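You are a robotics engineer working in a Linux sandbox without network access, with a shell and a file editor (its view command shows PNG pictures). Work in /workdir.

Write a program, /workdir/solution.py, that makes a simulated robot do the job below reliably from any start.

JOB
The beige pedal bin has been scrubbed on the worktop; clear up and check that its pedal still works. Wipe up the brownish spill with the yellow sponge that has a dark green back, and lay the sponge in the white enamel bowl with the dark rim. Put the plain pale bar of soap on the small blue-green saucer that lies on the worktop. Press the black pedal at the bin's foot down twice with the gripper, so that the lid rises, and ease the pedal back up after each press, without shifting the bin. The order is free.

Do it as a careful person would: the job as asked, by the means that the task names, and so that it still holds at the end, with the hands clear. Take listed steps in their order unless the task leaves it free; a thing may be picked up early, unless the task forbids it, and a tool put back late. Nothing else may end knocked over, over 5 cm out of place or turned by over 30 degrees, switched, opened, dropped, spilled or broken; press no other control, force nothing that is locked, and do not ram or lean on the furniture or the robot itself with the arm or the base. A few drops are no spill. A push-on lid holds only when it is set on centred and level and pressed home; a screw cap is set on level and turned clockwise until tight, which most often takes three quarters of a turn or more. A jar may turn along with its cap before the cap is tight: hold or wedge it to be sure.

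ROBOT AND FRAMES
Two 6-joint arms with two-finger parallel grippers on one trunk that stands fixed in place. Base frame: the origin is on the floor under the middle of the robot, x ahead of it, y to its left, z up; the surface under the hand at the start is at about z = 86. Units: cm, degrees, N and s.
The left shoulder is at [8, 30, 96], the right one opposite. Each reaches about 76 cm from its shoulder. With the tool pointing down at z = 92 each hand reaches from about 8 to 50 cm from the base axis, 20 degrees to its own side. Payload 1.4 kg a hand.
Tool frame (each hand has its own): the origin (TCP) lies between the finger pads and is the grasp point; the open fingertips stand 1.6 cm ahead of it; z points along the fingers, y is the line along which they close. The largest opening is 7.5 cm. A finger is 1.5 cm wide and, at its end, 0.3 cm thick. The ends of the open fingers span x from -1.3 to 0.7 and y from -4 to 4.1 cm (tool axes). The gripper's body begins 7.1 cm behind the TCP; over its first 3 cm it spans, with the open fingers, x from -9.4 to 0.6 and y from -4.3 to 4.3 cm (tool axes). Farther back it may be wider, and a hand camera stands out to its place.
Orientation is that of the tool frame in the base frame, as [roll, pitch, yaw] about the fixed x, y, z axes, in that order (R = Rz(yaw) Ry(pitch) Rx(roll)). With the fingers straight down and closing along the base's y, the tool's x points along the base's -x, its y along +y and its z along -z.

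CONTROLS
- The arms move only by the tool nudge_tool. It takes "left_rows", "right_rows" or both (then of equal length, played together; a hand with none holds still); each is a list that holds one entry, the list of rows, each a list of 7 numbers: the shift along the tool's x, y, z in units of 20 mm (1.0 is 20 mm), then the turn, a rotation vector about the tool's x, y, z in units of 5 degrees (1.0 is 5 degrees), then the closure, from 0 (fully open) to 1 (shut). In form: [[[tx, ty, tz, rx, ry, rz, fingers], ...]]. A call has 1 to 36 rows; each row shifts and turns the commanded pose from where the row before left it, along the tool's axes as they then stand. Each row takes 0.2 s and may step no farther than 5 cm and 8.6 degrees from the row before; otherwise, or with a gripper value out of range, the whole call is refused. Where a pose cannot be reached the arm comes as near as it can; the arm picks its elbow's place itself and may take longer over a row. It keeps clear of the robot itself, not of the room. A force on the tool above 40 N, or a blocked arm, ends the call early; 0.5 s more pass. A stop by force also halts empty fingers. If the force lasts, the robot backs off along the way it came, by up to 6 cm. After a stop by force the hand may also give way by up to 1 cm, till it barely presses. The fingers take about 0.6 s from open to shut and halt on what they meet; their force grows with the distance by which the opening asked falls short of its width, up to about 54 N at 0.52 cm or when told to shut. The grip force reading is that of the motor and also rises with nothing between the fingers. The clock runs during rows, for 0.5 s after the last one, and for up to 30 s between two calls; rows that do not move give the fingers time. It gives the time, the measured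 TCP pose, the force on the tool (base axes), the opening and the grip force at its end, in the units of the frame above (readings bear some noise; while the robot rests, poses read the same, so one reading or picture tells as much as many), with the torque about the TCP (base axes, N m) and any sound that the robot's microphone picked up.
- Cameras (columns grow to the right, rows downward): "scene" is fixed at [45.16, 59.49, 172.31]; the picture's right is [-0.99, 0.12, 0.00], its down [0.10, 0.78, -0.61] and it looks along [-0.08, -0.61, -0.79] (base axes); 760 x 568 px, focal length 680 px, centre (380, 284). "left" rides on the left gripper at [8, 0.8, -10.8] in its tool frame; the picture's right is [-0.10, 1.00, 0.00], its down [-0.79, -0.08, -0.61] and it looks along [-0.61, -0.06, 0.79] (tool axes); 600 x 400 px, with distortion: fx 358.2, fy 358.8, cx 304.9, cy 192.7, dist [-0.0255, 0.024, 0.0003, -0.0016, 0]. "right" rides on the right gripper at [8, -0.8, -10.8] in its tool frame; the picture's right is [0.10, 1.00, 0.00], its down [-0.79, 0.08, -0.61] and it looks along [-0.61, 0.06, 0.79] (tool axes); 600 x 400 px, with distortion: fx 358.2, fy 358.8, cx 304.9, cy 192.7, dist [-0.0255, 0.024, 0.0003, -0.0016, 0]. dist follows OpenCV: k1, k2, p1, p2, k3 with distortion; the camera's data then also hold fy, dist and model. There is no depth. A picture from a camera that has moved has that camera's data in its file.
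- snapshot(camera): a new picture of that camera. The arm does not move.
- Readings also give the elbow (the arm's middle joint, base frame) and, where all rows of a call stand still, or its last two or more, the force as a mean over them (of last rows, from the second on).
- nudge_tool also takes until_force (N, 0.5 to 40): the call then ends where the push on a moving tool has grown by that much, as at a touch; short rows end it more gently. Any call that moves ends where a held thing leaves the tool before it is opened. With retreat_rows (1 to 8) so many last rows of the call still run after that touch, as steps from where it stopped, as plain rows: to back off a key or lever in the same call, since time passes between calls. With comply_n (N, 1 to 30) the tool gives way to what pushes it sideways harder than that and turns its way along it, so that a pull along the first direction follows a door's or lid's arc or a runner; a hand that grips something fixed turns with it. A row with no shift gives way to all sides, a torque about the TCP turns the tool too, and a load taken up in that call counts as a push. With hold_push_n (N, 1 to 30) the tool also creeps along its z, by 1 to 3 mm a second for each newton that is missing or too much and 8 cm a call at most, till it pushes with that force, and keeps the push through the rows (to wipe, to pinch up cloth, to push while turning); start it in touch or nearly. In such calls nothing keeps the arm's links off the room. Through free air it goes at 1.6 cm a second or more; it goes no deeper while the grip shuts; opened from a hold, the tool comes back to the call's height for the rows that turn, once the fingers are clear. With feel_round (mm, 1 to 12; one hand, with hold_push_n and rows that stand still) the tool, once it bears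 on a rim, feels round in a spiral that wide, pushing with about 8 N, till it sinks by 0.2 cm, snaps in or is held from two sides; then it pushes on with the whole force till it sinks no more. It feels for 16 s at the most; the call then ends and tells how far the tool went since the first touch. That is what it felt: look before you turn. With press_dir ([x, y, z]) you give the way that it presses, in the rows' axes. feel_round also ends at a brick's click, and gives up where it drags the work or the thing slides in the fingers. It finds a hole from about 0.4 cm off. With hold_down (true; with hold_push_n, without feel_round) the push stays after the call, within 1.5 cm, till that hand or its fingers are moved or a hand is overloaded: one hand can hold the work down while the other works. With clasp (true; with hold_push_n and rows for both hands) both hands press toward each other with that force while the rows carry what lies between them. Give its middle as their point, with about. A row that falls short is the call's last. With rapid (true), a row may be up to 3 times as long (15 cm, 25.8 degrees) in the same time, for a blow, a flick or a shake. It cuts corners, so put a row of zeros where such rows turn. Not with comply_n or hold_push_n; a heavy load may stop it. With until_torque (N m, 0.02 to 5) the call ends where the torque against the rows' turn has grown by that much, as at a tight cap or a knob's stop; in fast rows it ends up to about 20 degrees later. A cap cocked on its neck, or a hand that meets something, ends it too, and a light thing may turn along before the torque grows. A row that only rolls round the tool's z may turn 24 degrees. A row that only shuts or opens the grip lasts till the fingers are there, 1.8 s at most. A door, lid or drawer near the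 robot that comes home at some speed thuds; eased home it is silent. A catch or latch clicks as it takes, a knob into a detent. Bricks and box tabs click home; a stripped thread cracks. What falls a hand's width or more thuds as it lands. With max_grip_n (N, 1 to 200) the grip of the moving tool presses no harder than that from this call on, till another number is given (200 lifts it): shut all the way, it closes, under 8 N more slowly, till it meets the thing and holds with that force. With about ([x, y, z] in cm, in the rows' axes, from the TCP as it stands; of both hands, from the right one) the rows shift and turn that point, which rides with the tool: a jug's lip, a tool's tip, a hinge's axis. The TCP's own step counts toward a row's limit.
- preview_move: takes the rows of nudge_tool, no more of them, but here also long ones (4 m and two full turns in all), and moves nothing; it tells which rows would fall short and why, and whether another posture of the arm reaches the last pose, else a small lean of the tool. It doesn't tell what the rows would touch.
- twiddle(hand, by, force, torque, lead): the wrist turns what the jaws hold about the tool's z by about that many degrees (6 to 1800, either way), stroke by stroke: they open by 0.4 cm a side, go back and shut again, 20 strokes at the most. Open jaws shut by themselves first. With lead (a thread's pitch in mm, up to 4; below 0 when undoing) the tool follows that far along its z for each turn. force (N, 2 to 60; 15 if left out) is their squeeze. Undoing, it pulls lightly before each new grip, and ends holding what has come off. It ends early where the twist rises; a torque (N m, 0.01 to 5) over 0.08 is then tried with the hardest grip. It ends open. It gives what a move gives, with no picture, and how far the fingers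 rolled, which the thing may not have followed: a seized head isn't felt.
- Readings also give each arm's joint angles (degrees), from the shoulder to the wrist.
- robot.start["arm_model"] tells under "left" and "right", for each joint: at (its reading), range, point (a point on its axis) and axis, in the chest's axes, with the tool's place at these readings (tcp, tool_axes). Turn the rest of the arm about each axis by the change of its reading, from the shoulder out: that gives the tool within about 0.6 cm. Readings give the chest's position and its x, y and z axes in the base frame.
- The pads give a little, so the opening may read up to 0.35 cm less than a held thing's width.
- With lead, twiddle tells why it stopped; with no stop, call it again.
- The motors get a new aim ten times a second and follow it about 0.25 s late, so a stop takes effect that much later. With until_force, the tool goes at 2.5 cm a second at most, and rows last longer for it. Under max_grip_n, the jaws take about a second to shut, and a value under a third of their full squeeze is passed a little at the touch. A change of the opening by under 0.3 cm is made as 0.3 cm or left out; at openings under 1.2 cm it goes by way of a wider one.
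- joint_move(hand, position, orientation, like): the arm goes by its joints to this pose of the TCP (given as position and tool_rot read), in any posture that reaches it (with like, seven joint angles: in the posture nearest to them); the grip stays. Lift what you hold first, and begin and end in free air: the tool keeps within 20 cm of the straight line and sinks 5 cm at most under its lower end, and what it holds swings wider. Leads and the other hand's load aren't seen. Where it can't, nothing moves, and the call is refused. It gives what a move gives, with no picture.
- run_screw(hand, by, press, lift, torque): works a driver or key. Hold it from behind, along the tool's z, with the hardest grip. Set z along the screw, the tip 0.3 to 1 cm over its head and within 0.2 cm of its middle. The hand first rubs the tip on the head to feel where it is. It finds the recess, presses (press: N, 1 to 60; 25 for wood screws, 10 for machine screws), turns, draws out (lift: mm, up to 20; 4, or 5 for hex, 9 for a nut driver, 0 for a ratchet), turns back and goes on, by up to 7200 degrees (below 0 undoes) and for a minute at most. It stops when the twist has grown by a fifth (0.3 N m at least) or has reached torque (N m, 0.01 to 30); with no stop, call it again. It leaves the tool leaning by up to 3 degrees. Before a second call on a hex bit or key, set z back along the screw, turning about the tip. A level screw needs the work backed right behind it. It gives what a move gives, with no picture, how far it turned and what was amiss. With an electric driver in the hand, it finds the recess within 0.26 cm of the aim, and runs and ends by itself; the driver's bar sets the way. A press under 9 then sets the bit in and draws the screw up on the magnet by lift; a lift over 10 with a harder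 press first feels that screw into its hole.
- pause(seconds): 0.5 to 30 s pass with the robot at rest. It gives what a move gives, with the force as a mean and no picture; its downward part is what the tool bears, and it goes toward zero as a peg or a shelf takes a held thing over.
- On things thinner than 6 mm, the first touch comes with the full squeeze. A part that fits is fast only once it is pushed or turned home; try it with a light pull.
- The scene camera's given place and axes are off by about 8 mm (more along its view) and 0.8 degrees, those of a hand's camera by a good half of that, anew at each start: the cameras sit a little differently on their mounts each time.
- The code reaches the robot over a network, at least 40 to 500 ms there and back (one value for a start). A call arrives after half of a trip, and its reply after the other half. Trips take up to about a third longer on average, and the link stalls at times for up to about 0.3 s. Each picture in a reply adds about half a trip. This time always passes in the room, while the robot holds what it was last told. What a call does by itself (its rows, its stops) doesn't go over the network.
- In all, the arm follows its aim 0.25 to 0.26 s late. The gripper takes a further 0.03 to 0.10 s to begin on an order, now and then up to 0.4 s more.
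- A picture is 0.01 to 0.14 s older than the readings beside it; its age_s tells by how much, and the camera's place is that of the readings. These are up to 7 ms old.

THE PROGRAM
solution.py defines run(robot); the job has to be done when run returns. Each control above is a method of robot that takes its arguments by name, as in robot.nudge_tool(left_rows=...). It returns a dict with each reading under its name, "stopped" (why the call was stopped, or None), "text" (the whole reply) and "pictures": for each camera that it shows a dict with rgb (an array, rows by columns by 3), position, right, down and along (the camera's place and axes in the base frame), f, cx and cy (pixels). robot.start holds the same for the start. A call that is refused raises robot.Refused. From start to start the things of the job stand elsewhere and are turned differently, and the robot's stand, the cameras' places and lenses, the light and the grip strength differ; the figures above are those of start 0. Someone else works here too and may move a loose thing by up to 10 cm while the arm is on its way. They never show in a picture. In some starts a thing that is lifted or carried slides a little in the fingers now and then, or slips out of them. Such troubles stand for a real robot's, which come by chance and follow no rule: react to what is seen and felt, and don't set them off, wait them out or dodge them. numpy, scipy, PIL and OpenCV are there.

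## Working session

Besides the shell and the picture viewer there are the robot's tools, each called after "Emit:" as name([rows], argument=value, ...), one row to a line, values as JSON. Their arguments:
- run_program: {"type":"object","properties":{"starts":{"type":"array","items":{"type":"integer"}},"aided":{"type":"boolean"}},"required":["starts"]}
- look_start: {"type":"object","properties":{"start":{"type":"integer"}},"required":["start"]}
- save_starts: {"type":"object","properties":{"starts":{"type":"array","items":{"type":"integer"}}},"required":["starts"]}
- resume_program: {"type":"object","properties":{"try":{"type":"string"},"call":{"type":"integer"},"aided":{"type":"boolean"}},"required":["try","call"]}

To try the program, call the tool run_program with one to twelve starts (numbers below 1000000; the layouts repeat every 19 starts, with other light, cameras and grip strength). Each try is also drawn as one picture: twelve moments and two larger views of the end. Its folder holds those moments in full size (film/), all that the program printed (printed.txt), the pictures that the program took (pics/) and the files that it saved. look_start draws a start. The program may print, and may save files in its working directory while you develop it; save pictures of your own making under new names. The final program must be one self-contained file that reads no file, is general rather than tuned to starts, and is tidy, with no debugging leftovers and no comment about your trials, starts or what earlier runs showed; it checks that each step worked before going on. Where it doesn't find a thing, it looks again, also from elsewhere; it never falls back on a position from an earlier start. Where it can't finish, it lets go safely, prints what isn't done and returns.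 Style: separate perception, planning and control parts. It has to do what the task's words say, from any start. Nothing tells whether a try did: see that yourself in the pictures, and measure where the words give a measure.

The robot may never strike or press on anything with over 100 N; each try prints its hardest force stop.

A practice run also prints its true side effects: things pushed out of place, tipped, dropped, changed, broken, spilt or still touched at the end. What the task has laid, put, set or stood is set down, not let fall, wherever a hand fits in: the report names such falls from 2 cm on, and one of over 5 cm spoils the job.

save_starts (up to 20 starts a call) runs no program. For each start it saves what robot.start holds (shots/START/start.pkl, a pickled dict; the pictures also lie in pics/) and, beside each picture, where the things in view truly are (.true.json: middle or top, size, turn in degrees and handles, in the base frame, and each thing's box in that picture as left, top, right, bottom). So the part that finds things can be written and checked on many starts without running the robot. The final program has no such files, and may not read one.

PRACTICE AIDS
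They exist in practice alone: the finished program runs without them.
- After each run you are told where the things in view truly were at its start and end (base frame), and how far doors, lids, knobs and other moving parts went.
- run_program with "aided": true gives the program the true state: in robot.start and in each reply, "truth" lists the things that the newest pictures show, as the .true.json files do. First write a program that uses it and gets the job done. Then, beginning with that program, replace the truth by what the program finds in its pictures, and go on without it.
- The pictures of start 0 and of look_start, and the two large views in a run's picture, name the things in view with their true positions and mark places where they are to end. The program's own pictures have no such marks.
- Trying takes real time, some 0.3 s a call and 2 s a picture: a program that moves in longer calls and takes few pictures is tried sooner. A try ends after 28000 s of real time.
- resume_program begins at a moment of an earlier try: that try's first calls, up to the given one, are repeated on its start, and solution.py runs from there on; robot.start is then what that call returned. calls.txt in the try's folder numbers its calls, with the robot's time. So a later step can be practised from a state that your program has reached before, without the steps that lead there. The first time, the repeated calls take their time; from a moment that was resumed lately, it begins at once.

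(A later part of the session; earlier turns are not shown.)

```bash
cd /workdir; cat src/a_geometry.py; cat src/d_control.py; cat src/z_dev.py
```

```text
"""Clear up the worktop and test the pedal bin.

The soap goes on the saucer, the spill is wiped up, the sponge goes in the bowl
and the bin's pedal is pressed twice.  Parts: geometry, perception, planning,
control and the job itself.  Units are cm, degrees and N, in the base frame.
"""
from contextlib import suppress
from dataclasses import dataclass
from functools import cached_property
from itertools import product

import cv2
import numpy as np
from scipy import ndimage

# =============================================================================
# Geometry
# =============================================================================

TOP = 86.0                              # height of the worktop
UP = np.array([0.0, 0.0, 1.0])
SIDE = {"left": 1, "right": -1}
SHOULDER_AHEAD, UPPER_ARM, FOREARM, WRIST_LINK = 2.0, 26.39, 25.23, 7.39
ELBOW_STRAIGHT = 13.77                  # the elbow's reading with the arm stretched
JOINT_STIFFNESS = np.array([8000, 8000, 8000, 1000, 1000, 1000])    # N cm a radian
WRIST_IN_TOOL = np.array([-4.37, 0.0, -16.65])


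def turn(vector):
    """Rotation matrix of a rotation vector."""
    return cv2.Rodrigues(np.radians(np.asarray(vector, float)))[0]


def turn_vector(matrix):
    return np.degrees(cv2.Rodrigues(matrix)[0].ravel())


def from_rpy(roll, pitch, yaw):
    return turn([0, 0, yaw]) @ turn([0, pitch, 0]) @ turn([roll, 0, 0])


def heading(angle):
    return np.array([np.cos(np.radians(angle)), np.sin(np.radians(angle)), 0.0])


def azimuth(vector):
    return float(np.degrees(np.arctan2(vector[1], vector[0])))


def wrap(angle, period=360):
    return (angle + period / 2) % period - period / 2


def apart(a, b):
    """Distance of two points seen from above."""
    return float(np.hypot(a[0] - b[0], a[1] - b[1]))


@dataclass(frozen=True)
class Pose:
    p: np.ndarray
    R: np.ndarray

    @staticmethod
    def of(values):
        """From x, y, z, roll, pitch, yaw."""
        return Pose(np.array(values[:3], float), from_rpy(*values[3:]))

    @staticmethod
    def flat(point, yaw, z=TOP):
        return Pose.of([point[0], point[1], z, 0, 0, yaw])

    @staticmethod
    def tool(point, bearing, tilt):
        """Fingers down, then raised by tilt toward the bearing; they close level."""
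        return Pose(np.array(point, float), from_rpy(0, 180 - tilt, bearing))

    @property
    def values(self):
        R = self.R
        return np.r_[self.p, np.degrees([np.arctan2(R[2, 1], R[2, 2]), -np.arcsin(np.clip(R[2, 0], -1, 1))]), self.yaw]

    @property
    def yaw(self):
        return azimuth(self.R[:, 0])

    @property
    def inverse(self):
        return Pose(-self.R.T @ self.p, self.R.T)

    def __matmul__(self, other):
        return Pose(self.p + self.R @ other.p, self.R @ other.R)

    def carry(self, points):
        return np.asarray(points, float) @ self.R.T + self.p

    def shifted(self, shift):
        return Pose(self.p + shift, self.R)

    def twisted(self, twist):
        """Shifted by twist[:3] and turned about its own origin by twist[3:]."""
        return Pose(self.p + twist[:3], turn(twist[3:]) @ self.R)

    def twist_to(self, other):
        return np.r_[other.p - self.p, turn_vector(other.R @ self.R.T)]


def arm_base(hand):
    return np.array([6.0, 30.0 * SIDE[hand], 96.0])


def nearer_hand(point):
    return min(SIDE, key=lambda hand: apart(point, arm_base(hand)))


def other_hand(hand):
    return next(other for other in SIDE if other != hand)


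def chain(first, last, count):
    return np.linspace(np.array(first, float), np.array(last, float), count)


def hand_balls(hand, gap):
    """Balls (x, y, z, radius) in the tool frame that fill the gripper and its camera."""
    y, lens = gap / 2, 0.8 * SIDE[hand]
    half = np.vstack([chain([0.4, y + 0.15, 1.35, 0.25], [0.0, y + 1.1, -6.5, 0.8], 10),
                      chain([-1.1, y + 0.15, 1.35, 0.25], [-4.5, y + 1.0, -4.5, 0.8], 4),
                      chain([-2.0, y + 1.0, -6.4, 1.0], [-8.6, y + 1.0, -6.4, 1.0], 4),
                      chain([-0.9, 3.2, -8.6, 1.7], [-7.9, 3.2, -8.6, 1.7], 4)])
    return np.vstack([half, half * [1, -1, 1, 1],
                      chain([-0.9, 0, -8.6, 1.7], [-7.9, 0, -8.6, 1.7], 3),
                      chain([-4.4, 0, -11.5, 3.2], [-4.4, 0, -16.6, 3.2], 3),
                      chain([0.0, 0, -13.0, 0.8], [6.5, lens, -11.7, 0.8], 5),
                      [[8.7, lens, -11.7, 1.7]]])


class Posture:
    """The joints and links of an arm whose tool is at a pose."""

    def __init__(self, hand, tool):
        base, fingers = arm_base(hand), tool.R[:, 2]
        wrist = tool.carry(WRIST_IN_TOOL)
        swing = azimuth(wrist - base)
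        ahead, across = heading(swing), heading(swing + 90)
        pitch = np.arctan2(fingers @ ahead, fingers[2]) % (2 * np.pi)
        link = np.sin(pitch) * ahead + np.cos(pitch) * UP
        shoulder, knuckle = base + SHOULDER_AHEAD * ahead, wrist - WRIST_LINK * link
        span = knuckle - shoulder
        self.stretch = float(np.linalg.norm(span))
        bend = np.arccos(np.clip((self.stretch ** 2 - UPPER_ARM ** 2 - FOREARM ** 2) / (2 * UPPER_ARM * FOREARM), -1, 1))
        lean = np.arctan2(span @ ahead, span[2]) - np.arctan2(FOREARM * np.sin(bend), UPPER_ARM + FOREARM * np.cos(bend))
        elbow = shoulder + UPPER_ARM * (np.sin(lean) * ahead + np.cos(lean) * UP)
        under = np.cos(pitch) * ahead - np.sin(pitch) * UP
        sideways = np.arcsin(np.clip(fingers @ across, -1, 1))
        roll = np.arctan2(-under @ tool.R[:, 1], under @ tool.R[:, 0])
        self.tool = tool
        self.joints = np.r_[swing, np.degrees([lean, bend, pitch - lean - bend, sideways, roll])]
        self.joints += [0, 0, ELBOW_STRAIGHT, -ELBOW_STRAIGHT, 0, 0]
        self.pivots = np.array([base, shoulder, elbow, knuckle, wrist, wrist])
        self.axes = np.array([UP, across, across, across, under, fingers])

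    @property
    def jacobian(self):
        """The tool's twist for a degree of each joint."""
        return np.vstack([np.radians(np.cross(self.axes, self.tool.p - self.pivots).T), self.axes.T])

    def pressing(self, force, point=(0, 0, 0)):
        """The pose to aim at so that the soft joints keep this posture while a point of the tool exerts a force."""
        torques = np.cross(self.axes, self.tool.carry(point) - self.pivots) @ force
        aim = self.tool
        for pivot, axis, angle in list(zip(self.pivots, self.axes, np.degrees(torques / JOINT_STIFFNESS)))[::-1]:
            aim = Pose(pivot, turn(angle * axis)) @ aim.shifted(-pivot)
        return aim

    @property
    def balls(self):
        """Balls that fill the links from the shoulder to the wrist's motor."""
        _, shoulder, elbow, knuckle, wrist, _ = self.pivots
        return np.vstack([chain([*shoulder, 4.5], [*elbow, 6.0], 6), chain([*elbow, 7.5], [*knuckle, 4.5], 7),
                          chain([*(wrist + 1.5 * self.axes[4]), 3.5], [*(wrist - 6.0 * self.axes[4]), 4.0], 3)])


def carry_balls(pose, balls):
    return np.c_[pose.carry(balls[:, :3]), balls[:, 3]]
# =============================================================================
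# Control
# =============================================================================

FAST, CARRYING, GENTLE, EASING, CREEPING = 15.0, 9.0, 4.0, 0.4, 0.12       # cm a second
ROW_TIME, MOST_ROWS = 0.2, 36


class Trouble(Exception):
    """A step didn't go as planned."""


class Arm:
    """One arm: its readings, the pose that it was last told to take, and what it holds."""

    def __init__(self, robot, hand):
        self.robot, self.hand = robot, hand
        self.closure = 0.0
        self.load, self.in_tool, self.taken_at = None, None, None
        self.read(robot.start)
        self.aim = self.reading

    def read(self, reply):
        self.reading = Pose.of([*reply[self.hand + "_position"], *reply[self.hand + "_tool_rot"]])
        self.gap = reply[self.hand + "_finger_gap"]
        self.force = np.array(reply[self.hand + "_ft_force"])

    @property
    def lag(self):
        """How far the tool stays above its aim; it grows as the tool bears on something."""
        return self.reading.p[2] - self.aim.p[2]

    def send(self, poses, leeway=3.5, **options):
        """Plays one row for each pose; the tool may end that far from the last one."""
        for first in range(0, len(poses), MOST_ROWS):
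            line = [self.aim, *poses[first:first + MOST_ROWS]]
            steps = [a.inverse @ b for a, b in zip(line, line[1:])]
            rows = [[*(step.p / 2).tolist(), *(turn_vector(step.R) / 5).tolist(), self.closure] for step in steps]
            try:
                reply = self.robot.nudge_tool(**{self.hand + "_rows": [rows]}, **options)
            except self.robot.Refused as refusal:
                raise Trouble(f"a move was refused: {refusal}") from refusal
            self.read(reply)
            missed = np.linalg.norm(self.reading.twist_to(poses[-1]) * [1, 1, 1, 0.3, 0.3, 0.3])
            if reply["stopped"] or "out of reach" in reply["text"]:
                self.aim = self.reading
                if reply["stopped"] or missed > 3.0:
                    raise Trouble(f"the {self.hand} arm was stopped: {reply['stopped'] or 'out of reach'}")
                return
            self.aim = line[-1]
        if missed > leeway:
            self.aim = Posture(self.hand, self.reading).pressing(-self.force)
            raise Trouble(f"the {self.hand} arm didn't get where it was sent")

    def follow(self, poses, speed, **options):
        """Leads the aim through poses, starting and ending softly."""
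        line = [self.aim, *poses]
        twists = [a.twist_to(b) for a, b in zip(line, line[1:])]
        run = np.cumsum([0] + [max(np.linalg.norm(twist[:3]) / (speed * ROW_TIME), np.linalg.norm(twist[3:]) / 5.5, 1e-6) for twist in twists])
        time = np.linspace(0, 1, int(np.ceil(run[-1])) + 1)[1:]
        marks = np.interp(run[-1] * time ** 2 * (3 - 2 * time), run, np.arange(len(run)))
        legs = np.minimum(marks.astype(int), len(twists) - 1)
        self.send([line[leg].twisted(twists[leg] * (mark - leg)) for mark, leg in zip(marks, legs)], **options)

    def step_to(self, goal, speed=GENTLE):
        """Moves the aim by what the reading lacks, which makes up for sag and friction."""
        self.follow([self.aim.twisted(self.reading.twist_to(goal))], speed)

    def grip(self, closure, force=200):
        self.closure = closure
        self.send([self.aim] * 3, max_grip_n=force)

    def sink(self, depth, step=0.5, firmness=0.55):
        """Goes on down till something bears the tool; tells whether anything did."""
        free = self.lag
        for _ in range(int(np.ceil(depth / step))):
            self.follow([self.aim.shifted(-step * UP)], GENTLE)
            if self.lag > free + firmness:
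                return True
        return False


class Treadle:
    """Works a pedal that a fingertip has just touched.

    The pedal pushes back the harder the higher it gets, more than a soft arm can
    hold, so it is let up by rocking the hand on the other finger, which stands
    on the worktop.
    """

    MOST_FORCE, ROCKING_FORCE = 21.0, 12.0

    def __init__(self, arm, tips, reading_at):
        self.arm, self.tips, self.reading_at = arm, tips, reading_at
        self.sag = reading_at(PEDAL_TOP, LOW_STEP).twist_to(arm.aim)
        self.top = arm.reading.carry(tips[0])

    @property
    def sunk(self):
        return self.top[2] - self.arm.reading.carry(self.tips[0])[2]

    def aim_at(self, height, step, force, propped=0.0):
        """The aim for a force of which a share goes through the prop."""
        posture = Posture(self.arm.hand, self.reading_at(height, step).twisted(self.sag))
        return posture.pressing(-force * UP, [1 - propped, propped] @ self.tips)

    def bear(self, *stance):
        self.arm.follow([self.aim_at(*stance)], GENTLE, leeway=np.inf)

    def press(self):
        """Pushes harder till the pedal gives, then deeper till it meets its stop; tells whether it got there."""
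        force, depth = 6.5, 0.0
        while force < self.MOST_FORCE and depth < PEDAL_TRAVEL + 1 and apart(self.arm.reading.carry(self.tips[0]), self.top) < 1.5:
            before = self.sunk
            if before > depth + 0.4 or before > PEDAL_TRAVEL - 0.2:
                depth += 0.5
            else:
                force += 1.5
            self.bear(PEDAL_TOP - depth, LOW_STEP, force)
            if self.sunk > PEDAL_TRAVEL - 0.2 and self.sunk - before < 0.2:
                return True
        return False

    def ease_up(self):
        """Sets the prop down and rocks the working finger up, at a creep where the lid comes home."""
        self.bear(LOW_STEP, LOW_STEP, self.ROCKING_FORCE, 0.6)
        slow = PEDAL_TOP - 1.0
        steps = np.r_[np.arange(LOW_STEP, slow, EASING * ROW_TIME), np.arange(slow, HIGH_STEP, CREEPING * ROW_TIME)]
        shares = np.interp(steps, [LOW_STEP, PEDAL_TOP], [0.6, 0.35])
        self.arm.send([self.aim_at(step, step, self.ROCKING_FORCE, share) for step, share in zip(steps, shares)], leeway=np.inf)
        self.bear(HIGH_STEP, HIGH_STEP, 0.0)


# ---- development only
import pickle, functools, traceback, time as _time
_NAMES={'pedal':'pedal','bowl':'corn basin','saucer':'saucer','sponge':'sponge','soap':'olive soap bar'}
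_LOG=[]; _REC=[]; _JOB=[None]; _T=[0.0]; _N=[0]
def _log(*a): _LOG.append('%5.1f '%_T[0]+' '.join(map(str,a)))
def _r(x,n=1): return np.round(np.asarray(x,float),n).tolist()
class _Robot:
    def __init__(s,r): s._r=r; s.start=r.start; s.Refused=r.Refused; _REC.append(('start',{},r.start))
    def __getattr__(s,name):
        def call(**k):
            rep=getattr(s._r,name)(**k); _N[0]+=1; _T[0]=rep.get('time',_T[0]); _REC.append((name,k,rep))
            if name=='nudge_tool':
                h='left' if 'left_rows' in k else 'right'; a=_JOB[0].arms[h]; p=Pose.of([*rep[h+'_position'],*rep[h+'_tool_rot']])
                extra=[l for l in rep['text'].split('\n') if l and not l.startswith(('left','right','chest','time'))]
                _log(f'  #{_N[0]} {h[0]} n{len(k[h+"_rows"][0])}',_r(p.p,2),'lag',_r(a.aim.twist_to(p)[:3],2),_r(a.aim.twist_to(p)[3:]),'f',rep[h+'_ft_force'],'gap',rep[h+'_finger_gap'],rep[h+'_gripper_force'],extra or '')
            return rep
        return call
def _truth_errors(job):
    T={t['name']:t for t in _REC[-1][2].get('truth',[])}; o=''
    for n,k in _NAMES.items():
        if k in T and job.belief.pose(n): o+=f' {n}{_r((job.belief.pose(n).p-T[k]["centre"])[:2])}'
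    return o
def _short(x):
    if isinstance(x,Pose): return f'{_r(x.p)}b{azimuth(x.R[:,1])-90:.0f}t{np.degrees(np.arccos(np.clip(-x.R[2,2],-1,1))):.0f}'
    if isinstance(x,Arm): return x.hand
    if isinstance(x,(Grasp,Hold,str,int,float,bool,set)) or x is None: return str(x)
    if isinstance(x,(tuple,list)): return '('+' '.join(_short(y) for y in x[:6])+')'
    return '.'
def _wrap(cls,name):
    f=getattr(cls,name)
    @functools.wraps(f)
    def g(s,*a,**k):
        if name=='look':
            r=f(s,*a,**k); _log(f'#{_N[0]} look',a[0],sorted(r[1]),' '.join(f'{n}{_r(s.belief.pose(n).values[[0,1,2,5]])}' for n in sorted(r[1])),'| err' if 'truth' in _REC[-1][2] else '',_truth_errors(s)); return r
        _log(name,*map(_short,a))
        try: r=f(s,*a,**k)
        except Trouble as t:
            if not getattr(t,'logged',0): _log('TROUBLE',t); t.logged=1
            raise
        if r is not None: _log(name,'->',_short(r))
        return r
    setattr(cls,name,g)
for _n,_f in list(vars(Job).items()):
    if callable(_f) and _n not in ('__init__','tool','space','use','park','run','follow','attempt','soap_on_saucer'): _wrap(Job,_n)
for _n in ('leftovers','sponge_in_bowl','sponge_hangs_on','lid_darkness','likeliest_spill'):
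    def _w(f,n):
        def g(s,*a):
            r=f(s,*a); _log(n,'=>',(len(r[0])*CELL**2,round(r[1],2)) if n=='leftovers' else (r is not None and (_r(r.mean(0)),len(r)*CELL**2,[(_r(q[0]),_r(q[1].mean(0)[:2],0)) for q in s.stains])) if n=='likeliest_spill' else r); return r
        return g
    setattr(World,_n,_w(getattr(World,_n),_n))
def run(robot):
    job=_JOB[0]=Job(_Robot(robot)); t0=_time.process_time()
    try: (globals().get('experiment') or Job.run)(job)
    except Exception: print(traceback.format_exc()[-900:]); _log(traceback.format_exc())
    open('log.txt','w').write('\n'.join(_LOG)+'\n'); pickle.dump(_REC,open('rec.pkl','wb'))
    print('cpu %.0f'%(_time.process_time()-t0),'heard',[r['heard'] for _,_,r in _REC if r.get('heard')],[l[:100] for l in _LOG if 'TROUBLE' in l][:6])
```

```bash
cd /workdir; sed -n 1,330p src/b_perception.py
```

```text
# =============================================================================
# Perception
# =============================================================================

WORK_X, WORK_Y = (24.0, 92.0), (-70.0, 70.0)    # where things are looked for
STRAY = 14.0                                    # how far from its last place a thing is sought
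FINGERTIP = np.array([0.55, 0.15, 1.55])        # a finger's apex; y counts from its pad
PEDAL_TOP, PEDAL_TO_BIN = 4.25, 15.0
BIN_RADIUS, BIN_HEIGHT = 12.5, 38.0
BOWL_RADIUS, BOWL_HEIGHT = 8.5, 5.6
SAUCER_RADIUS, SAUCER_HEIGHT = 6.4, 1.2


def ring(radius, z, count=48, x=0.0):
    angles = np.linspace(0, 2 * np.pi, count, endpoint=False)
    return np.c_[x + radius * np.cos(angles), radius * np.sin(angles), np.full(count, z)]


def grid(length, width, z, count=4):
    return np.array([[length * u, width * v, z] for u, v in product(np.linspace(-0.5, 0.5, count), repeat=2)])


def rounded_box(length, width, low, high, corner, edge):
    layers = ((low, edge), (low + 0.3 * edge, 0.3 * edge), (low + edge, 0),
              (high - edge, 0), (high - 0.3 * edge, 0.3 * edge), (high, edge))
    quarters = ((1, 1, 0), (-1, 1, 90), (-1, -1, 180), (1, -1, 270))
    return np.array([[u * (length / 2 - corner), v * (width / 2 - corner), z] + (corner - inset) * heading(start + angle)
                     for (z, inset), (u, v, start), angle in product(layers, quarters, (0, 30, 60, 90))])


@dataclass(frozen=True)
class Model:
    """What a thing looks like.  Its frame lies at the middle of its foot."""
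    size: tuple         # length, width, height
    parts: tuple        # convex point sets that make its outline
    colour: str         # the colour that the outline bounds
    probes: tuple       # (points, colour, least share of them that has this colour)
    yaws: tuple         # turns that a search tries


def block_model(size, corner, edge, colour, face):
    length, width, height = size
    probes = ((grid(length - 2, width - 2, height), face, 0.5), (ring(length, 1.0, 16), "worktop", 0.0))
    return Model(size, (rounded_box(length, width, 0, height, corner, edge),), colour, probes, (0, 30, 60, 90, 120, 150))


MODELS = {
    "bowl": Model((2 * BOWL_RADIUS, 2 * BOWL_RADIUS, BOWL_HEIGHT), (ring(BOWL_RADIUS - 0.15, BOWL_HEIGHT - 0.15),), "white",
                  ((ring(6, BOWL_HEIGHT, 12), "white", 0.5), (ring(BOWL_RADIUS, BOWL_HEIGHT, 24), "line", 0.35),
                   (ring(13, 3.0, 16), "worktop", 0.15)), (0,)),
    "saucer": Model((2 * SAUCER_RADIUS, 2 * SAUCER_RADIUS, SAUCER_HEIGHT),
                    (np.vstack([ring(SAUCER_RADIUS, SAUCER_HEIGHT - 0.1), ring(SAUCER_RADIUS, SAUCER_HEIGHT - 0.25)]),), "teal",
                    ((ring(5.3, 1.0, 20), "teal", 0.25), (ring(8.5, 1.0, 16), "worktop", 0.2)), (0,)),
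    "sponge": block_model((9.5, 6.5, 3.15), 0.7, 0.15, "sponge", "green"),
    "soap": block_model((8.5, 5.5, 3.5), 0.45, 0.4, "soap", "soap"),
    "pedal": Model((4.8, 9.3, PEDAL_TOP),
                   (rounded_box(4.8, 9.3, PEDAL_TOP - 0.85, PEDAL_TOP, 1.0, 0.2),
                    np.vstack([ring(BIN_RADIUS - 0.3, z, x=PEDAL_TO_BIN) for z in (-0.1, 2.2)])), "black",
                   ((grid(3.2, 7.4, PEDAL_TOP), "black", 0.6),
                    (grid(2, 14, 1.0) - [7.5, 0, 0], "worktop", 0.4),
                    (np.vstack([ring(9, z, 8, PEDAL_TO_BIN) for z in (9, 14)]), "white", 0.5)), (-30, 0, 30)),
}


def sample(image, pixels):
    """The image at the pixels, between its points; zero outside it."""
    flat = np.asarray(pixels, np.float32).reshape(-1, 2)
    padded = np.resize(flat, (-(-len(flat) // 1000), 1000, 2))
    values = cv2.remap(image, padded, None, cv2.INTER_LINEAR)
    return values.reshape(-1, *image.shape[2:])[:len(flat)].reshape(*np.shape(pixels)[:-1], *image.shape[2:])


def disc(diameter):
    return cv2.getStructuringElement(cv2.MORPH_ELLIPSE, (diameter, diameter))


class View:
    """One picture, freed of distortion, with its colours and edges."""

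    def __init__(self, name, picture, tool=None, gap=0.0):
        self.name, self.gap = name, gap
        self.focal = np.array([picture["f"], picture.get("fy", picture["f"])])
        self.centre = np.array([picture["cx"], picture["cy"]]) - 0.5
        left, _, right = np.linalg.svd(np.array([picture["right"], picture["down"], picture["along"]]).T)
        camera = Pose(np.array(picture["position"], float), left @ right)
        self.carrier = camera if tool is None else tool
        self.mount = self.carrier.inverse @ camera
        rgb = np.asarray(picture["rgb"], np.float32) / 255
        if "dist" in picture:
            K = np.array([[self.focal[0], 0, self.centre[0]], [0, self.focal[1], self.centre[1]], [0, 0, 1]])
            maps = cv2.initUndistortRectifyMap(K, np.array(picture["dist"], float), None, K, rgb.shape[1::-1], cv2.CV_32FC1)
            rgb = cv2.remap(rgb, *maps, cv2.INTER_LINEAR, borderMode=cv2.BORDER_REPLICATE)
        self.rgb = cv2.GaussianBlur(rgb, (0, 0), 0.7)
        self.lab = cv2.cvtColor(self.rgb, cv2.COLOR_RGB2Lab)
        self.open = np.ones(rgb.shape[:2], np.float32)      # 0 where the robot is in the way
        self.found_edges = {}

    def camera(self, errors):
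        """The camera's pose, given the twists of its carrier and of its mount."""
        return self.carrier.twisted(errors[:6]) @ self.mount.twisted(errors[6:12])

    def project(self, camera, points):
        local = (points - camera.p) @ camera.R
        return local[..., :2] / np.maximum(local[..., 2:], 0.5) * self.focal + self.centre

    def scale(self, camera, point):
        """Pixels to the centimetre at a point."""
        return self.focal[0] / max(np.linalg.norm(point - camera.p), 8.0)

    def cover(self, camera, points, margin):
        """Marks what these points enclose as hidden."""
        hull = cv2.convexHull(self.project(camera, points).clip(-5000, 5000).astype(np.int32))
        cv2.fillConvexPoly(self.open, hull, 0)
        cv2.polylines(self.open, [hull], True, 0, 2 * margin)

    def cover_balls(self, camera, balls, margin):
        for ball in balls[(balls[:, :3] - camera.p) @ camera.R[:, 2] > balls[:, 3] + margin]:
            radius = self.focal[0] * (ball[3] + margin) / ((ball[:3] - camera.p) @ camera.R[:, 2])
            cv2.circle(self.open, self.project(camera, ball[:3]).astype(int).tolist(), int(radius), 0, -1)

    @cached_property
    def colours(self):
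        light, a, b = cv2.split(self.lab)
        hue, chroma = np.degrees(np.arctan2(b, a)) % 360, np.hypot(a, b)
        thin_dark = cv2.morphologyEx(light, cv2.MORPH_BLACKHAT, disc(9)) > 14
        redness = a - np.interp(b, [18, 40, 52], [4.0, 8.0, 1.0])      # glare and lamp glow pale the worktop
        masks = {
            "worktop": (redness > 0) & (light > 24) & (chroma > 30 - 0.45 * np.maximum(light - 35, 0)),
            "soap": (redness < -1.5) & (hue < 120) & (chroma > np.where(a < -2, 12, 19)) & (light > 30),
            "sponge": (redness < -1.5) & (hue < 158) & (chroma > 14) & ((light > 35) | (a < -7)),
            "green": (hue > 115) & (hue < 158) & (a < -9) & (light < 62),
            "teal": (hue > 145) & (hue < 230) & (chroma > 8) & (light > 35),
            "white": (light > 48) & (chroma < 32) & (a < 9) & (a > -9),
            "black": (light < 42) & (chroma < 23) & (a > -7),
            "line": cv2.dilate(thin_dark.astype(np.uint8), disc(5)) > 0,
        }
        return {name: mask.astype(np.float32) for name, mask in masks.items()}

    def edges(self, colour):
        """Points and outward normals where a colour meets its background (white: a dark rim)."""
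        if colour not in self.found_edges:
            mask = cv2.morphologyEx(self.colours[colour].astype(np.uint8), cv2.MORPH_OPEN, np.ones((3, 3)))
            contours = [c[:, 0].astype(float) for c in cv2.findContours(mask, cv2.RETR_LIST, cv2.CHAIN_APPROX_NONE)[0] if len(c) > 24]
            points = np.vstack([np.zeros((1, 2))] + contours)
            normals = np.vstack([np.ones((1, 2))] + [(np.roll(c, -3, 0) - np.roll(c, 3, 0))[:, ::-1] * [-1, 1] for c in contours])
            normals /= np.linalg.norm(normals, axis=1, keepdims=True) + 1e-9
            steps = np.arange(-3.0, 5.1 if colour == "white" else 3.6, 0.5)
            across = points[:, None] + steps[:, None] * normals[:, None]
            profile = sample(self.lab, across)
            good = sample(self.open, across).min(axis=1) > 0.99
            if colour == "white":
                light = profile[..., 0]
                depth = np.minimum(light[:, :1] - 12, light[:, -1:]) - light
                weight = np.maximum(depth - 0.6 * depth.max(axis=1, keepdims=True), 0) + 1e-9
                offset = weight @ steps / weight.sum(axis=1)
                good &= depth.max(axis=1) > 5
            else:
                profile = (profile - profile[:, :1]) * [0.4, 1.0, 0.5]
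                change = profile[:, -1:]
                share = (profile * change).sum(axis=2) / ((change ** 2).sum(axis=2) + 1)
                offset = steps[-1] + 0.25 - 0.5 * share.clip(0, 1).sum(axis=1)
                behind = self.colours["worktop"] + (colour == "soap") * self.colours["teal"]
                good &= (sample(behind, across[:, -1]) > 0.5) & (np.linalg.norm(change[:, 0], axis=1) > 5)
            self.found_edges[colour] = (points + offset[:, None] * normals)[good], normals[good]
        return self.found_edges[colour]


def outline(view, camera, points):
    """The corners of a convex part's outline in a picture."""
    pixels = view.project(camera, points)
    return pixels[cv2.convexHull(pixels.astype(np.float32), returnPoints=False).ravel()]


def outline_distance(view, camera, model, pose, pixels):
    """How far pixels lie outside a thing's outline, and the outline's normal there."""
    distances, normals = [], []
    for part in model.parts:
        corners = outline(view, camera, pose.carry(part))
        sides = (np.roll(corners, -1, 0) - corners)[:, ::-1] * [1, -1]
        sides /= np.linalg.norm(sides, axis=1, keepdims=True) + 1e-9
        beyond = pixels @ sides.T - (corners * sides).sum(axis=1)
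        distances.append(beyond.max(axis=1))
        normals.append(sides[beyond.argmax(axis=1)])
    nearest, each = np.argmin(distances, axis=0), np.arange(len(pixels))
    return np.array(distances)[nearest, each], np.array(normals)[nearest, each]


def slopes(function, values, step=0.01):
    base = function(values)
    return base, np.array([function(values + step * unit) - base for unit in np.eye(len(values))]).T / step


@dataclass
class Match:
    """A thing's outline laid over a picture."""
    values: np.ndarray      # the camera's two twists, then the thing's pose
    spread: np.ndarray      # their covariance
    support: float          # share of the outline that lies on edges
    surprise: float         # squared distance from what was expected, in standard deviations

    @property
    def pose(self):
        return Pose.of(self.values[12:])


def match_outline(view, model, expected, spread):
    """Fits camera errors and a thing's pose to a picture's edges; None if it isn't seen there."""
    values = np.array(expected, float)
    points, normals = view.edges(model.colour)
    scale = view.scale(view.camera(values), values[12:15])
    noise = 0.5 + 0.04 * scale
    stiffness = np.linalg.inv(spread)

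    def distance(v, pixels):
        return outline_distance(view, view.camera(v), model, Pose.of(v[12:]), pixels)

    near = np.abs(distance(values, points)[0]) < 4.5 * scale
    points, normals = points[near], normals[near]
    for gate in (3.0, 2.5, 2.0, 1.5, 1.0, 0.7, 0.5, 0.35, 0.25, 0.25):
        gate = max(gate * scale, 2.0)
        off, facing = distance(values, points)
        used = np.flatnonzero((np.abs(off) < gate) & ((facing * normals).sum(axis=1) > 0.6))
        if len(used) < 15:
            return None
        few = points[used[::1 + len(used) // 120]]
        off, slope = slopes(lambda v: distance(v, few)[0], values)
        worth = min(len(used) / scale / 3, 10) / len(few)       # neighbours err alike: 3 cm of edge count once
        weight = worth / noise ** 2 / (1 + (3 * off / gate) ** 2)
        information = slope.T @ (weight[:, None] * slope) + stiffness
        values -= np.linalg.solve(information, slope.T @ (weight * off) + stiffness @ (values - expected))
    support = judge_outline(view, model, values, points[used], gate)
    if not support:
        return None
    return Match(values, np.linalg.inv(information), support, float((values - expected) @ stiffness @ (values - expected)))


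def spills_over(view, model, match):
    """Whether the thing's colour goes on beyond much of the matched outline."""
    camera = view.camera(match.values)
    along = outline_marks(outline(view, camera, match.pose.carry(model.parts[0])))
    outward = along - along.mean(axis=0)
    beyond = along + outward / np.linalg.norm(outward, axis=1, keepdims=True) * (3 + 0.4 * view.scale(camera, match.pose.p))
    return model.colour in ("soap", "sponge", "teal") and sample(view.colours[model.colour] * view.open, beyond).mean() > 0.25


def outline_marks(corners, count=80):
    loop = np.vstack([corners, corners[:1]])
    run = np.r_[0, np.cumsum(np.linalg.norm(np.diff(loop, axis=0), axis=1))]
    marks = np.linspace(0, run[-1], count, endpoint=False)
    return np.c_[np.interp(marks, run, loop[:, 0]), np.interp(marks, run, loop[:, 1])]


def judge_outline(view, model, values, points, gate):
    """The share of an outline that lies on edges, or 0 if the picture speaks against the thing."""
    camera, pose = view.camera(values), Pose.of(values[12:])
    for probes, colour, least in model.probes:
        pixels = view.project(camera, pose.carry(probes))
        seen = sample(view.open, pixels) > 0.99
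        if seen.sum() >= 3 and sample(view.colours[colour], pixels[seen]).mean() < least:
            return 0.0
    corners = outline(view, camera, pose.carry(model.parts[0]))
    inside = cv2.fillConvexPoly(np.zeros(view.open.shape, np.uint8), corners.clip(-5000, 5000).round().astype(np.int32), 1)
    inside = (cv2.erode(inside, disc(5)) > 0) & (view.open > 0)
    if inside.sum() < 40 or (view.colours["worktop"] * (view.lab[..., 1] > 11))[inside].mean() > 0.08:
        return 0.0
    share = float((np.linalg.norm(outline_marks(corners)[:, None] - points, axis=2).min(axis=1) < gate).mean())
    return share if share >= 0.2 else 0.0


def likely_places(view, camera, model, near=None, count=3):
    """The poses on the worktop, or near a point, at which a picture's colours fit a thing best."""
    spans = (WORK_X, WORK_Y) if near is None else [(middle - STRAY, middle + STRAY) for middle in near[:2]]
    xs, ys = np.meshgrid(*(np.arange(*span) for span in spans), indexing="ij")
    places = np.stack([xs, ys, np.full(xs.shape, TOP)], axis=-1)
    scores = []
    for yaw in model.yaws:
        score = 1.0
        for probes, colour, _ in model.probes:
            pixels = view.project(camera, places[:, :, None] + Pose.flat([0, 0], yaw, 0).carry(probes))
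            score = score * sample(view.colours[colour] * view.open, pixels).mean(axis=2)
        scores.append(ndimage.gaussian_filter(score, 0.8))
    best, found = np.max(scores, axis=0), []
    while len(found) < count and best.max() > 0.04:
        cell = np.unravel_index(best.argmax(), best.shape)
        found.append(Pose.flat(places[cell], model.yaws[np.argmax([score[cell] for score in scores])]))
        best[np.hypot(xs - xs[cell], ys - ys[cell]) < 4] = 0
    return found


def find_fingertip(view, expected):
    """The apex of the dark finger near a pixel, or None if its background is dark too."""
    u, v = expected.round().astype(int)
    light, a, b = cv2.split(view.lab[v - 36:v + 44, u - 36:u + 36])
    tone = light + 0.8 * np.hypot(a, b)
    finger, behind = np.percentile(tone[-10:], 15), np.median(tone[:40])
    labels, count = ndimage.label(tone < (finger + behind) / 2)
    if behind - finger < 35 or not labels[-1].any():
        return None
    rows, columns = np.nonzero(labels == np.bincount(labels[-1][labels[-1] > 0]).argmax())
    top = rows.min()
    if top < 3 or np.ptp(columns[rows < top + 12]) > 20:
        return None
    return np.array([u - 36 + columns[rows < top + 3].mean(), v - 36 + top - 0.5])


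def finger_hulls(gap):
    """Point sets round the two fingers and the body behind them, in the tool frame."""
    finger = np.array([[0.6, 0, 1.6], [-1.3, 0, 1.6], [0.6, 0.3, 1.6], [0.6, 0, -7], [-6, 0, -7], [0.6, 1.9, -6.2]])
    return [(finger + [0, gap / 2, 0]) * [1, side, 1] for side in (1, -1)] + [
        np.array(list(product((0.6, -9.4), (-5.0, 5.0), (-6.6, -8.0))))]


class Belief:
    """A Kalman filter over the things' poses and the errors of cameras and joints."""

    JOINT_OFFSETS = np.array([1.0, 1.0, 1.0, 1.5, 1.8, 2.5])
    JOINT_PLAY = np.array([0.25, 0.3, 0.4, 0.8, 0.9, 0.9])
    WOBBLE = np.array([0.06] * 3 + [0.25] * 3)
    LYING = np.array([4.0, 4.0, 0.05, 0.3, 0.3, 25.0])
    PROPPED = np.array([4.0, 4.0, 0.7, 7.0, 7.0, 25.0])
    SURPRISE = 22.0

    def __init__(self):
        self.slots, self.mean, self.spread = {}, np.zeros(0), np.zeros((0, 0))
        self.last_joints = {}
        self.reset("scene", [0.7] * 3 + [0.7] * 3)
        self.reset("scene mount", [0.01] * 6)
        for hand in SIDE:
            self.reset(hand, self.JOINT_OFFSETS)
            self.reset(hand + " play", self.JOINT_PLAY)
```

```bash
cd /workdir; sed -n 330,630p src/b_perception.py
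```

```text
            self.reset(hand + " play", self.JOINT_PLAY)
            self.reset(hand + " wobble", self.WOBBLE)
            self.reset(hand + " mount", [0.3] * 3 + [0.4] * 3)

    def reset(self, name, deviations, values=0.0):
        if name not in self.slots:
            self.slots[name] = slice(len(self.mean), len(self.mean) + 6)
            self.mean, self.spread = np.pad(self.mean, (0, 6)), np.pad(self.spread, (0, 6))
        self.fade(name, 0.0, deviations)
        self.mean[self.slots[name]] = values

    def fade(self, name, kept, deviations):
        """Keeps a share of what is known about a slot and fills up with its usual scatter."""
        slot = self.slots[name]
        self.mean[slot] *= kept
        self.spread[slot] *= kept
        self.spread[:, slot] *= kept
        self.spread[slot, slot] += (1 - kept ** 2) * np.diag(np.square(deviations))

    def pick(self, name):
        return np.eye(len(self.mean))[self.slots[name]]

    def play_kept(self, hand, posture):
        return float(np.exp(-np.linalg.norm(posture.joints - self.last_joints.get(hand, posture.joints)) / 90))

    def advance(self, hand, reading):
        """Moves on to the posture in which a hand takes its next picture."""
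        posture = Posture(hand, reading)
        self.fade(hand + " play", self.play_kept(hand, posture), self.JOINT_PLAY)
        self.fade(hand + " wobble", 0.0, self.WOBBLE)
        self.last_joints[hand] = posture.joints

    def tool_error(self, hand, reading):
        posture = Posture(hand, reading)
        kept = self.play_kept(hand, posture)
        joints = self.mean[self.slots[hand]] + kept * self.mean[self.slots[hand + " play"]]
        return posture.jacobian @ joints + kept * self.mean[self.slots[hand + " wobble"]]

    def true_pose(self, hand, reading):
        return reading.twisted(self.tool_error(hand, reading))

    def reading_for(self, hand, pose):
        """What the arm reads when its tool truly is at a pose."""
        return pose.twisted(-self.tool_error(hand, pose.twisted(-self.tool_error(hand, pose))))

    def errors_of(self, view):
        """The matrix that takes the state to the two twists of a view's camera."""
        name, carrier = view.name, self.pick(view.name)
        if name in SIDE:
            carrier = Posture(name, view.carrier).jacobian @ (carrier + self.pick(name + " play")) + self.pick(name + " wobble")
        return np.vstack([carrier, self.pick(name + " mount")])

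    def camera(self, view):
        return view.camera(self.errors_of(view) @ self.mean)

    def absorb(self, matrix, values, spread):
        """Takes on new values and a new covariance for matrix @ state."""
        before = matrix @ self.spread @ matrix.T
        gain = np.linalg.solve(before, matrix @ self.spread).T
        self.mean += gain @ (values - matrix @ self.mean)
        self.spread -= gain @ (before - spread) @ gain.T
        self.spread = (self.spread + self.spread.T) / 2

    def pose(self, thing):
        return Pose.of(self.mean[self.slots[thing]]) if thing in self.slots else None

    @property
    def things(self):
        return {thing: self.pose(thing) for thing in MODELS if thing in self.slots}

    def doubt(self, thing):
        slot = self.slots[thing]
        return float(np.sqrt(np.trace(self.spread[slot, slot][:2, :2])))

    def learn_mount(self, view):
        """Learns how a hand's camera sits from where it sees the open fingertips."""
        matrix = self.pick(view.name + " mount")
        tips = (FINGERTIP + [0, view.gap / 2, 0]) * np.array([[1, 1, 1], [1, -1, 1]])
        expected, slope = slopes(lambda twist: view.project(view.mount.twisted(twist), tips).ravel(), matrix @ self.mean)
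        seen = [find_fingertip(view, pixel) for pixel in expected.reshape(2, 2)]
        if any(tip is None for tip in seen):
            return False
        stiffness, miss = np.linalg.inv(matrix @ self.spread @ matrix.T), np.ravel(seen) - expected
        spread = np.linalg.inv(stiffness + slope.T @ slope / 1.5 ** 2)
        step = spread @ slope.T @ miss / 1.5 ** 2
        if step @ stiffness @ step + np.sum((miss - slope @ step) ** 2) / 1.5 ** 2 > 2 * self.SURPRISE:
            return False
        self.absorb(matrix, matrix @ self.mean + step, spread)
        return True

    def track(self, view, thing):
        """Looks for a thing where it is believed to be."""
        matrix = np.vstack([self.errors_of(view), self.pick(thing)])
        match = match_outline(view, MODELS[thing], matrix @ self.mean, matrix @ self.spread @ matrix.T)
        if match is None or match.surprise > self.SURPRISE:
            return None
        self.absorb(matrix, match.values, match.spread)
        return match

    def try_at(self, view, model, pose, deviations):
        """Matches a thing near a pose without taking the result on."""
        errors = self.errors_of(view)
        spread = np.diag(np.r_[np.zeros(12), np.square(deviations)])
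        spread[:12, :12] = errors @ self.spread @ errors.T
        return match_outline(view, model, np.r_[errors @ self.mean, pose.values], spread)

    def search(self, view, thing, near=None, deviations=LYING):
        """Looks for a thing on the worktop and forgets its old place if it is found."""
        model = MODELS[thing]
        tries = [(self.try_at(view, model, pose, deviations), pose) for pose in likely_places(view, self.camera(view), model, near)]
        tries = [(match, pose) for match, pose in tries if match and match.support >= 0.36
                 and match.surprise < self.SURPRISE and not spills_over(view, model, match)]
        if not tries:
            return None
        match, pose = max(tries, key=lambda pair: pair[0].support)
        self.reset(thing, deviations, pose.values)
        self.absorb(np.vstack([self.errors_of(view), self.pick(thing)]), match.values, match.spread)
        return match


CELL = 0.25
PLAN = np.stack(np.meshgrid(np.arange(*WORK_X, CELL), np.arange(*WORK_Y, CELL), [TOP], indexing="ij"), axis=-1)[:, :, 0]


def cells_of(points):
    """Row and column of points in the plan of the worktop."""
    return tuple(np.round((np.asarray(points)[..., k] - PLAN[0, 0, k]) / CELL).astype(int).clip(0, PLAN.shape[k] - 1) for k in (0, 1))


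def solid_of(thing):
    """Point sets that enclose all of a thing."""
    extra = {"bowl": [np.vstack([ring(BOWL_RADIUS, BOWL_HEIGHT), ring(7.5, 2.8), ring(4.5, 0)])],
             "pedal": [np.vstack([ring(BIN_RADIUS + 0.5, z, x=PEDAL_TO_BIN) for z in (0, BIN_HEIGHT)]),
                       np.vstack([grid(6, 11, z) for z in (BIN_HEIGHT - 6, BIN_HEIGHT - 2)])]}
    return list(MODELS[thing].parts) + extra.get(thing, [])


class TopView:
    """A picture laid flat on the worktop, without what the robot and the known things hide."""

    def __init__(self, view, camera, things):
        for thing, pose in things.items():
            for part in solid_of(thing):
                points = pose.carry(part)
                if ((points - camera.p) @ camera.R[:, 2]).max() > 0:
                    view.cover(camera, points, int(1 + 0.5 * view.scale(camera, pose.p)))
        pixels, rays = view.project(camera, PLAN), PLAN - camera.p
        steep = -rays[..., 2] > 0.3 * np.linalg.norm(rays, axis=2)
        self.seen = (sample(view.open, pixels) > 0.99) & steep & (rays @ camera.R[:, 2] > 1)
        self.bare = self.seen & (sample(view.colours["worktop"], pixels) > 0.5)
        self.tone = np.log(sample(view.rgb, pixels) + 0.02)

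    def clutter(self):
        """Cells round small things that the bare worktop surrounds."""
        labels, count = ndimage.label(ndimage.binary_opening(self.seen & ~self.bare))
        rims = (ndimage.grey_dilation(labels, size=7) * (labels == 0)).ravel()
        surrounded = np.bincount(rims, self.bare.ravel(), count + 1) > 0.7 * np.bincount(rims, minlength=count + 1)
        areas = np.bincount(labels.ravel()) * CELL ** 2
        return cv2.dilate((((areas > 2.5) & (areas < 130) & surrounded)[labels] & (labels > 0)).astype(np.uint8), disc(17)) > 0

    def above_ground(self, values):
        """Values less their median over the worktop round about."""
        valid = ndimage.binary_erosion(self.bare, iterations=2)
        if not valid.any():
            return np.zeros(values.shape)
        weight = cv2.GaussianBlur(valid.astype(np.float32), (0, 0), 5 / CELL) + 1e-6
        filled = np.where(valid, values, cv2.GaussianBlur(values * valid, (0, 0), 5 / CELL) / weight)
        ground = ndimage.median_filter(filled[::4, ::4], 17)
        return np.where(valid, cv2.GaussianBlur(filled, (0, 0), 1) - cv2.resize(ground, values.shape[::-1]), 0)

    def stains(self, least_area):
        """Sharp-edged patches that lack blue and are no shadows: (strength, points), strongest first."""
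        tint = self.above_ground(self.tone[..., 2] - self.tone[..., 0])
        shade = self.above_ground(self.tone[..., 0])
        labels, count = ndimage.label(ndimage.binary_opening((tint < -0.09) & (shade > -0.2), iterations=2))
        found = []
        for label in np.flatnonzero(np.bincount(labels.ravel())[1:] * CELL ** 2 >= least_area) + 1:
            patch = ndimage.binary_fill_holes(labels == label)
            area = patch.sum() * CELL ** 2
            inward = ndimage.binary_erosion(patch, iterations=1) & ~ndimage.binary_erosion(patch, iterations=4)
            outward = ndimage.binary_dilation(patch, iterations=4) & ~ndimage.binary_dilation(patch, iterations=1)
            step = np.median(tint[outward]) - np.median(tint[inward])
            if area < 200 and step > 0.1 and self.bare[outward].mean() > 0.6 and np.median(shade[outward]) > -0.08:
                found.append((step * np.sqrt(area), PLAN[ndimage.binary_dilation(patch, iterations=2)]))
        return sorted(found, key=lambda stain: -stain[0])


class World:
    """What the pictures have shown: the things, the free worktop, clutter and stains."""

    def __init__(self):
        self.belief = Belief()
        self.bare = np.zeros(PLAN.shape[:2], bool)
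        self.clutter_distance = np.full(PLAN.shape[:2], 100.0)
        self.stains = []
        self.spill = None               # points of the worktop that still want wiping
        self.lost = set(MODELS)         # things that may be anywhere
        self.handled = set()            # things that may lie on something else

    def open_view(self, name, picture, arms):
        """A view with the robot and what it holds masked out."""
        belief = self.belief
        view = View(name, picture, arms[name].reading, arms[name].gap) if name in arms else View(name, picture)
        for hand, arm in arms.items():
            load = [] if arm.load is None else [arm.in_tool.carry(rounded_box(*np.add(MODELS[arm.load].size[:2], 1), -0.7, 4.2, 1, 0))]
            if hand == name:
                belief.advance(hand, arm.reading)
                if arm.gap > 7:
                    belief.learn_mount(view)
                for hull in finger_hulls(arm.gap) + load:
                    view.cover(view.mount.twisted(belief.pick(hand + " mount") @ belief.mean), hull, 5)
            else:
                tool, camera = belief.true_pose(hand, arm.reading), belief.camera(view)
                view.cover_balls(camera, np.vstack([carry_balls(tool, hand_balls(hand, arm.gap)), Posture(hand, tool).balls]), 2.5)
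                for hull in load:
                    view.cover(camera, tool.carry(hull), 8)
        return view

    def recognise(self, view, things):
        """Updates these things from a view and returns the ones that it shows."""
        seen = {thing for thing in things if thing not in self.lost and self.belief.track(view, thing)}
        for thing in things:
            near = None if thing in self.lost else self.belief.pose(thing).p
            if thing not in seen and self.belief.search(view, thing, near, Belief.PROPPED if thing in self.handled else Belief.LYING):
                seen.add(thing)
        self.lost -= seen
        return seen

    def top_view(self, view):
        return TopView(view, self.belief.camera(view), self.belief.things)

    def map_worktop(self, views):
        """Takes the free worktop, clutter and stains from views."""
        tops = [self.top_view(view) for view in views]
        self.stains = [stain for top in tops for stain in top.stains(least_area=10)]
        self.bare = sum(top.bare for top in tops) > np.maximum(sum(top.seen for top in tops) / 2, 1)
        votes = sum(top.clutter() for top in tops)
        clutter = votes > np.maximum(0.6 * ndimage.maximum_filter(votes, 81), 1)
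        for thing, pose in self.belief.things.items():
            for part in MODELS[thing].parts:
                points = pose.carry(part)
                clutter &= np.hypot(*(PLAN - points.mean(axis=0))[..., :2].T).T > np.ptp(points[:, :2], axis=0).max() / 2 + 3.5
        if clutter.any():
            self.clutter_distance = np.maximum(ndimage.distance_transform_edt(~clutter) * CELL - 0.5, 0)

    def likeliest_spill(self):
        """Points of the stain within reach that the views agree on most, or None."""
        stains = [(strength, points) for strength, points in self.stains if apart(points[0], arm_base(nearer_hand(points[0]))) < 64]
        groups = [[other for other in stains if apart(other[1].mean(axis=0), points.mean(axis=0)) < 4] for _, points in stains]
        if not groups:
            return None
        votes = np.zeros(PLAN.shape[:2], int)
        group = sorted(max(groups, key=lambda group: sum(strength for strength, _ in group)), key=lambda stain: -stain[0])
        for _, points in group + group[:1]:
            votes[cells_of(points)] += 1
        return PLAN[votes >= 2]

    def leftovers(self, view):
        """Points of the spill's old place that a view shows stained, and the share of that place that it shows."""
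        top = self.top_view(view)
        old = np.zeros(PLAN.shape[:2], bool)
        old[cells_of(self.spill)] = True
        near = ndimage.distance_transform_edt(~old) * CELL < 2.5
        stains = [points for _, points in top.stains(least_area=1.5) if near[cells_of(points)].mean() > 0.7]
        return np.vstack([np.zeros((0, 3))] + stains), top.bare[old].mean()

    def sponge_in_bowl(self, view):
        """Whether a view shows the sponge's green back, and all of it within the bowl's rim."""
        camera, bowl = self.belief.camera(view), self.belief.pose("bowl")
        rim = outline(view, camera, bowl.carry(np.vstack([ring(BOWL_RADIUS, z) for z in (BOWL_HEIGHT, BOWL_HEIGHT + 1.5)])))
        inside = cv2.fillConvexPoly(np.zeros(view.open.shape, np.uint8), rim.clip(-5000, 5000).astype(np.int32), 1) > 0
        labels, _ = ndimage.label(view.colours["green"] * view.open > 0)
        green = np.isin(labels, labels[inside]) & (labels > 0)
        return green.sum() > 8 * view.scale(camera, bowl.p) ** 2 and inside[green].mean() > 0.9

    def sponge_hangs_on(self, view, in_tool):
        """Whether a hand's view still shows the sponge where the fingers held it."""
        length, width, height = MODELS["sponge"].size
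        pixels = view.project(view.mount, in_tool.carry(grid(length - 2, width - 2, height, 6)))
        seen = sample(view.open, pixels) > 0.99
        return seen.sum() > 8 and sample(view.colours["sponge"], pixels[seen]).mean() > 0.8

    def lid_darkness(self, view):
        """The share of the bin's top that looks dark, as it does with the lid up; None if it is out of view."""
        points = self.belief.pose("pedal").carry(np.vstack([ring(radius, BIN_HEIGHT - 3.5, 24, PEDAL_TO_BIN) for radius in (3, 6, 9)]))
        camera = self.belief.camera(view)
        pixels = view.project(camera, points)
        seen = sample(view.open, pixels) > 0.99
        return float(sample(view.colours["black"], pixels[seen]).mean()) if seen.mean() > 0.3 and camera.p[2] > points[0, 2] + 10 else None

    def free_spots(self, thing, near):
        """Places with bare worktop all round at which to set a thing down, the nearest first."""
        free = ndimage.binary_closing(self.bare, iterations=4) | (np.hypot(*(PLAN - near)[..., :2].T).T < 6.5)
        if self.spill is not None:
            free[cells_of(self.spill)] = False
        room = np.minimum(ndimage.distance_transform_edt(free) * CELL, self.clutter_distance)
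        spots = [spot for spot in PLAN[::12, ::12][room[::12, ::12] > 7]
                 if all(apart(spot, pose.p) > MODELS[other].size[0] / 2 + 8.5 for other, pose in self.belief.things.items() if other != thing)]
        return sorted(spots, key=lambda spot: apart(spot, near))
```

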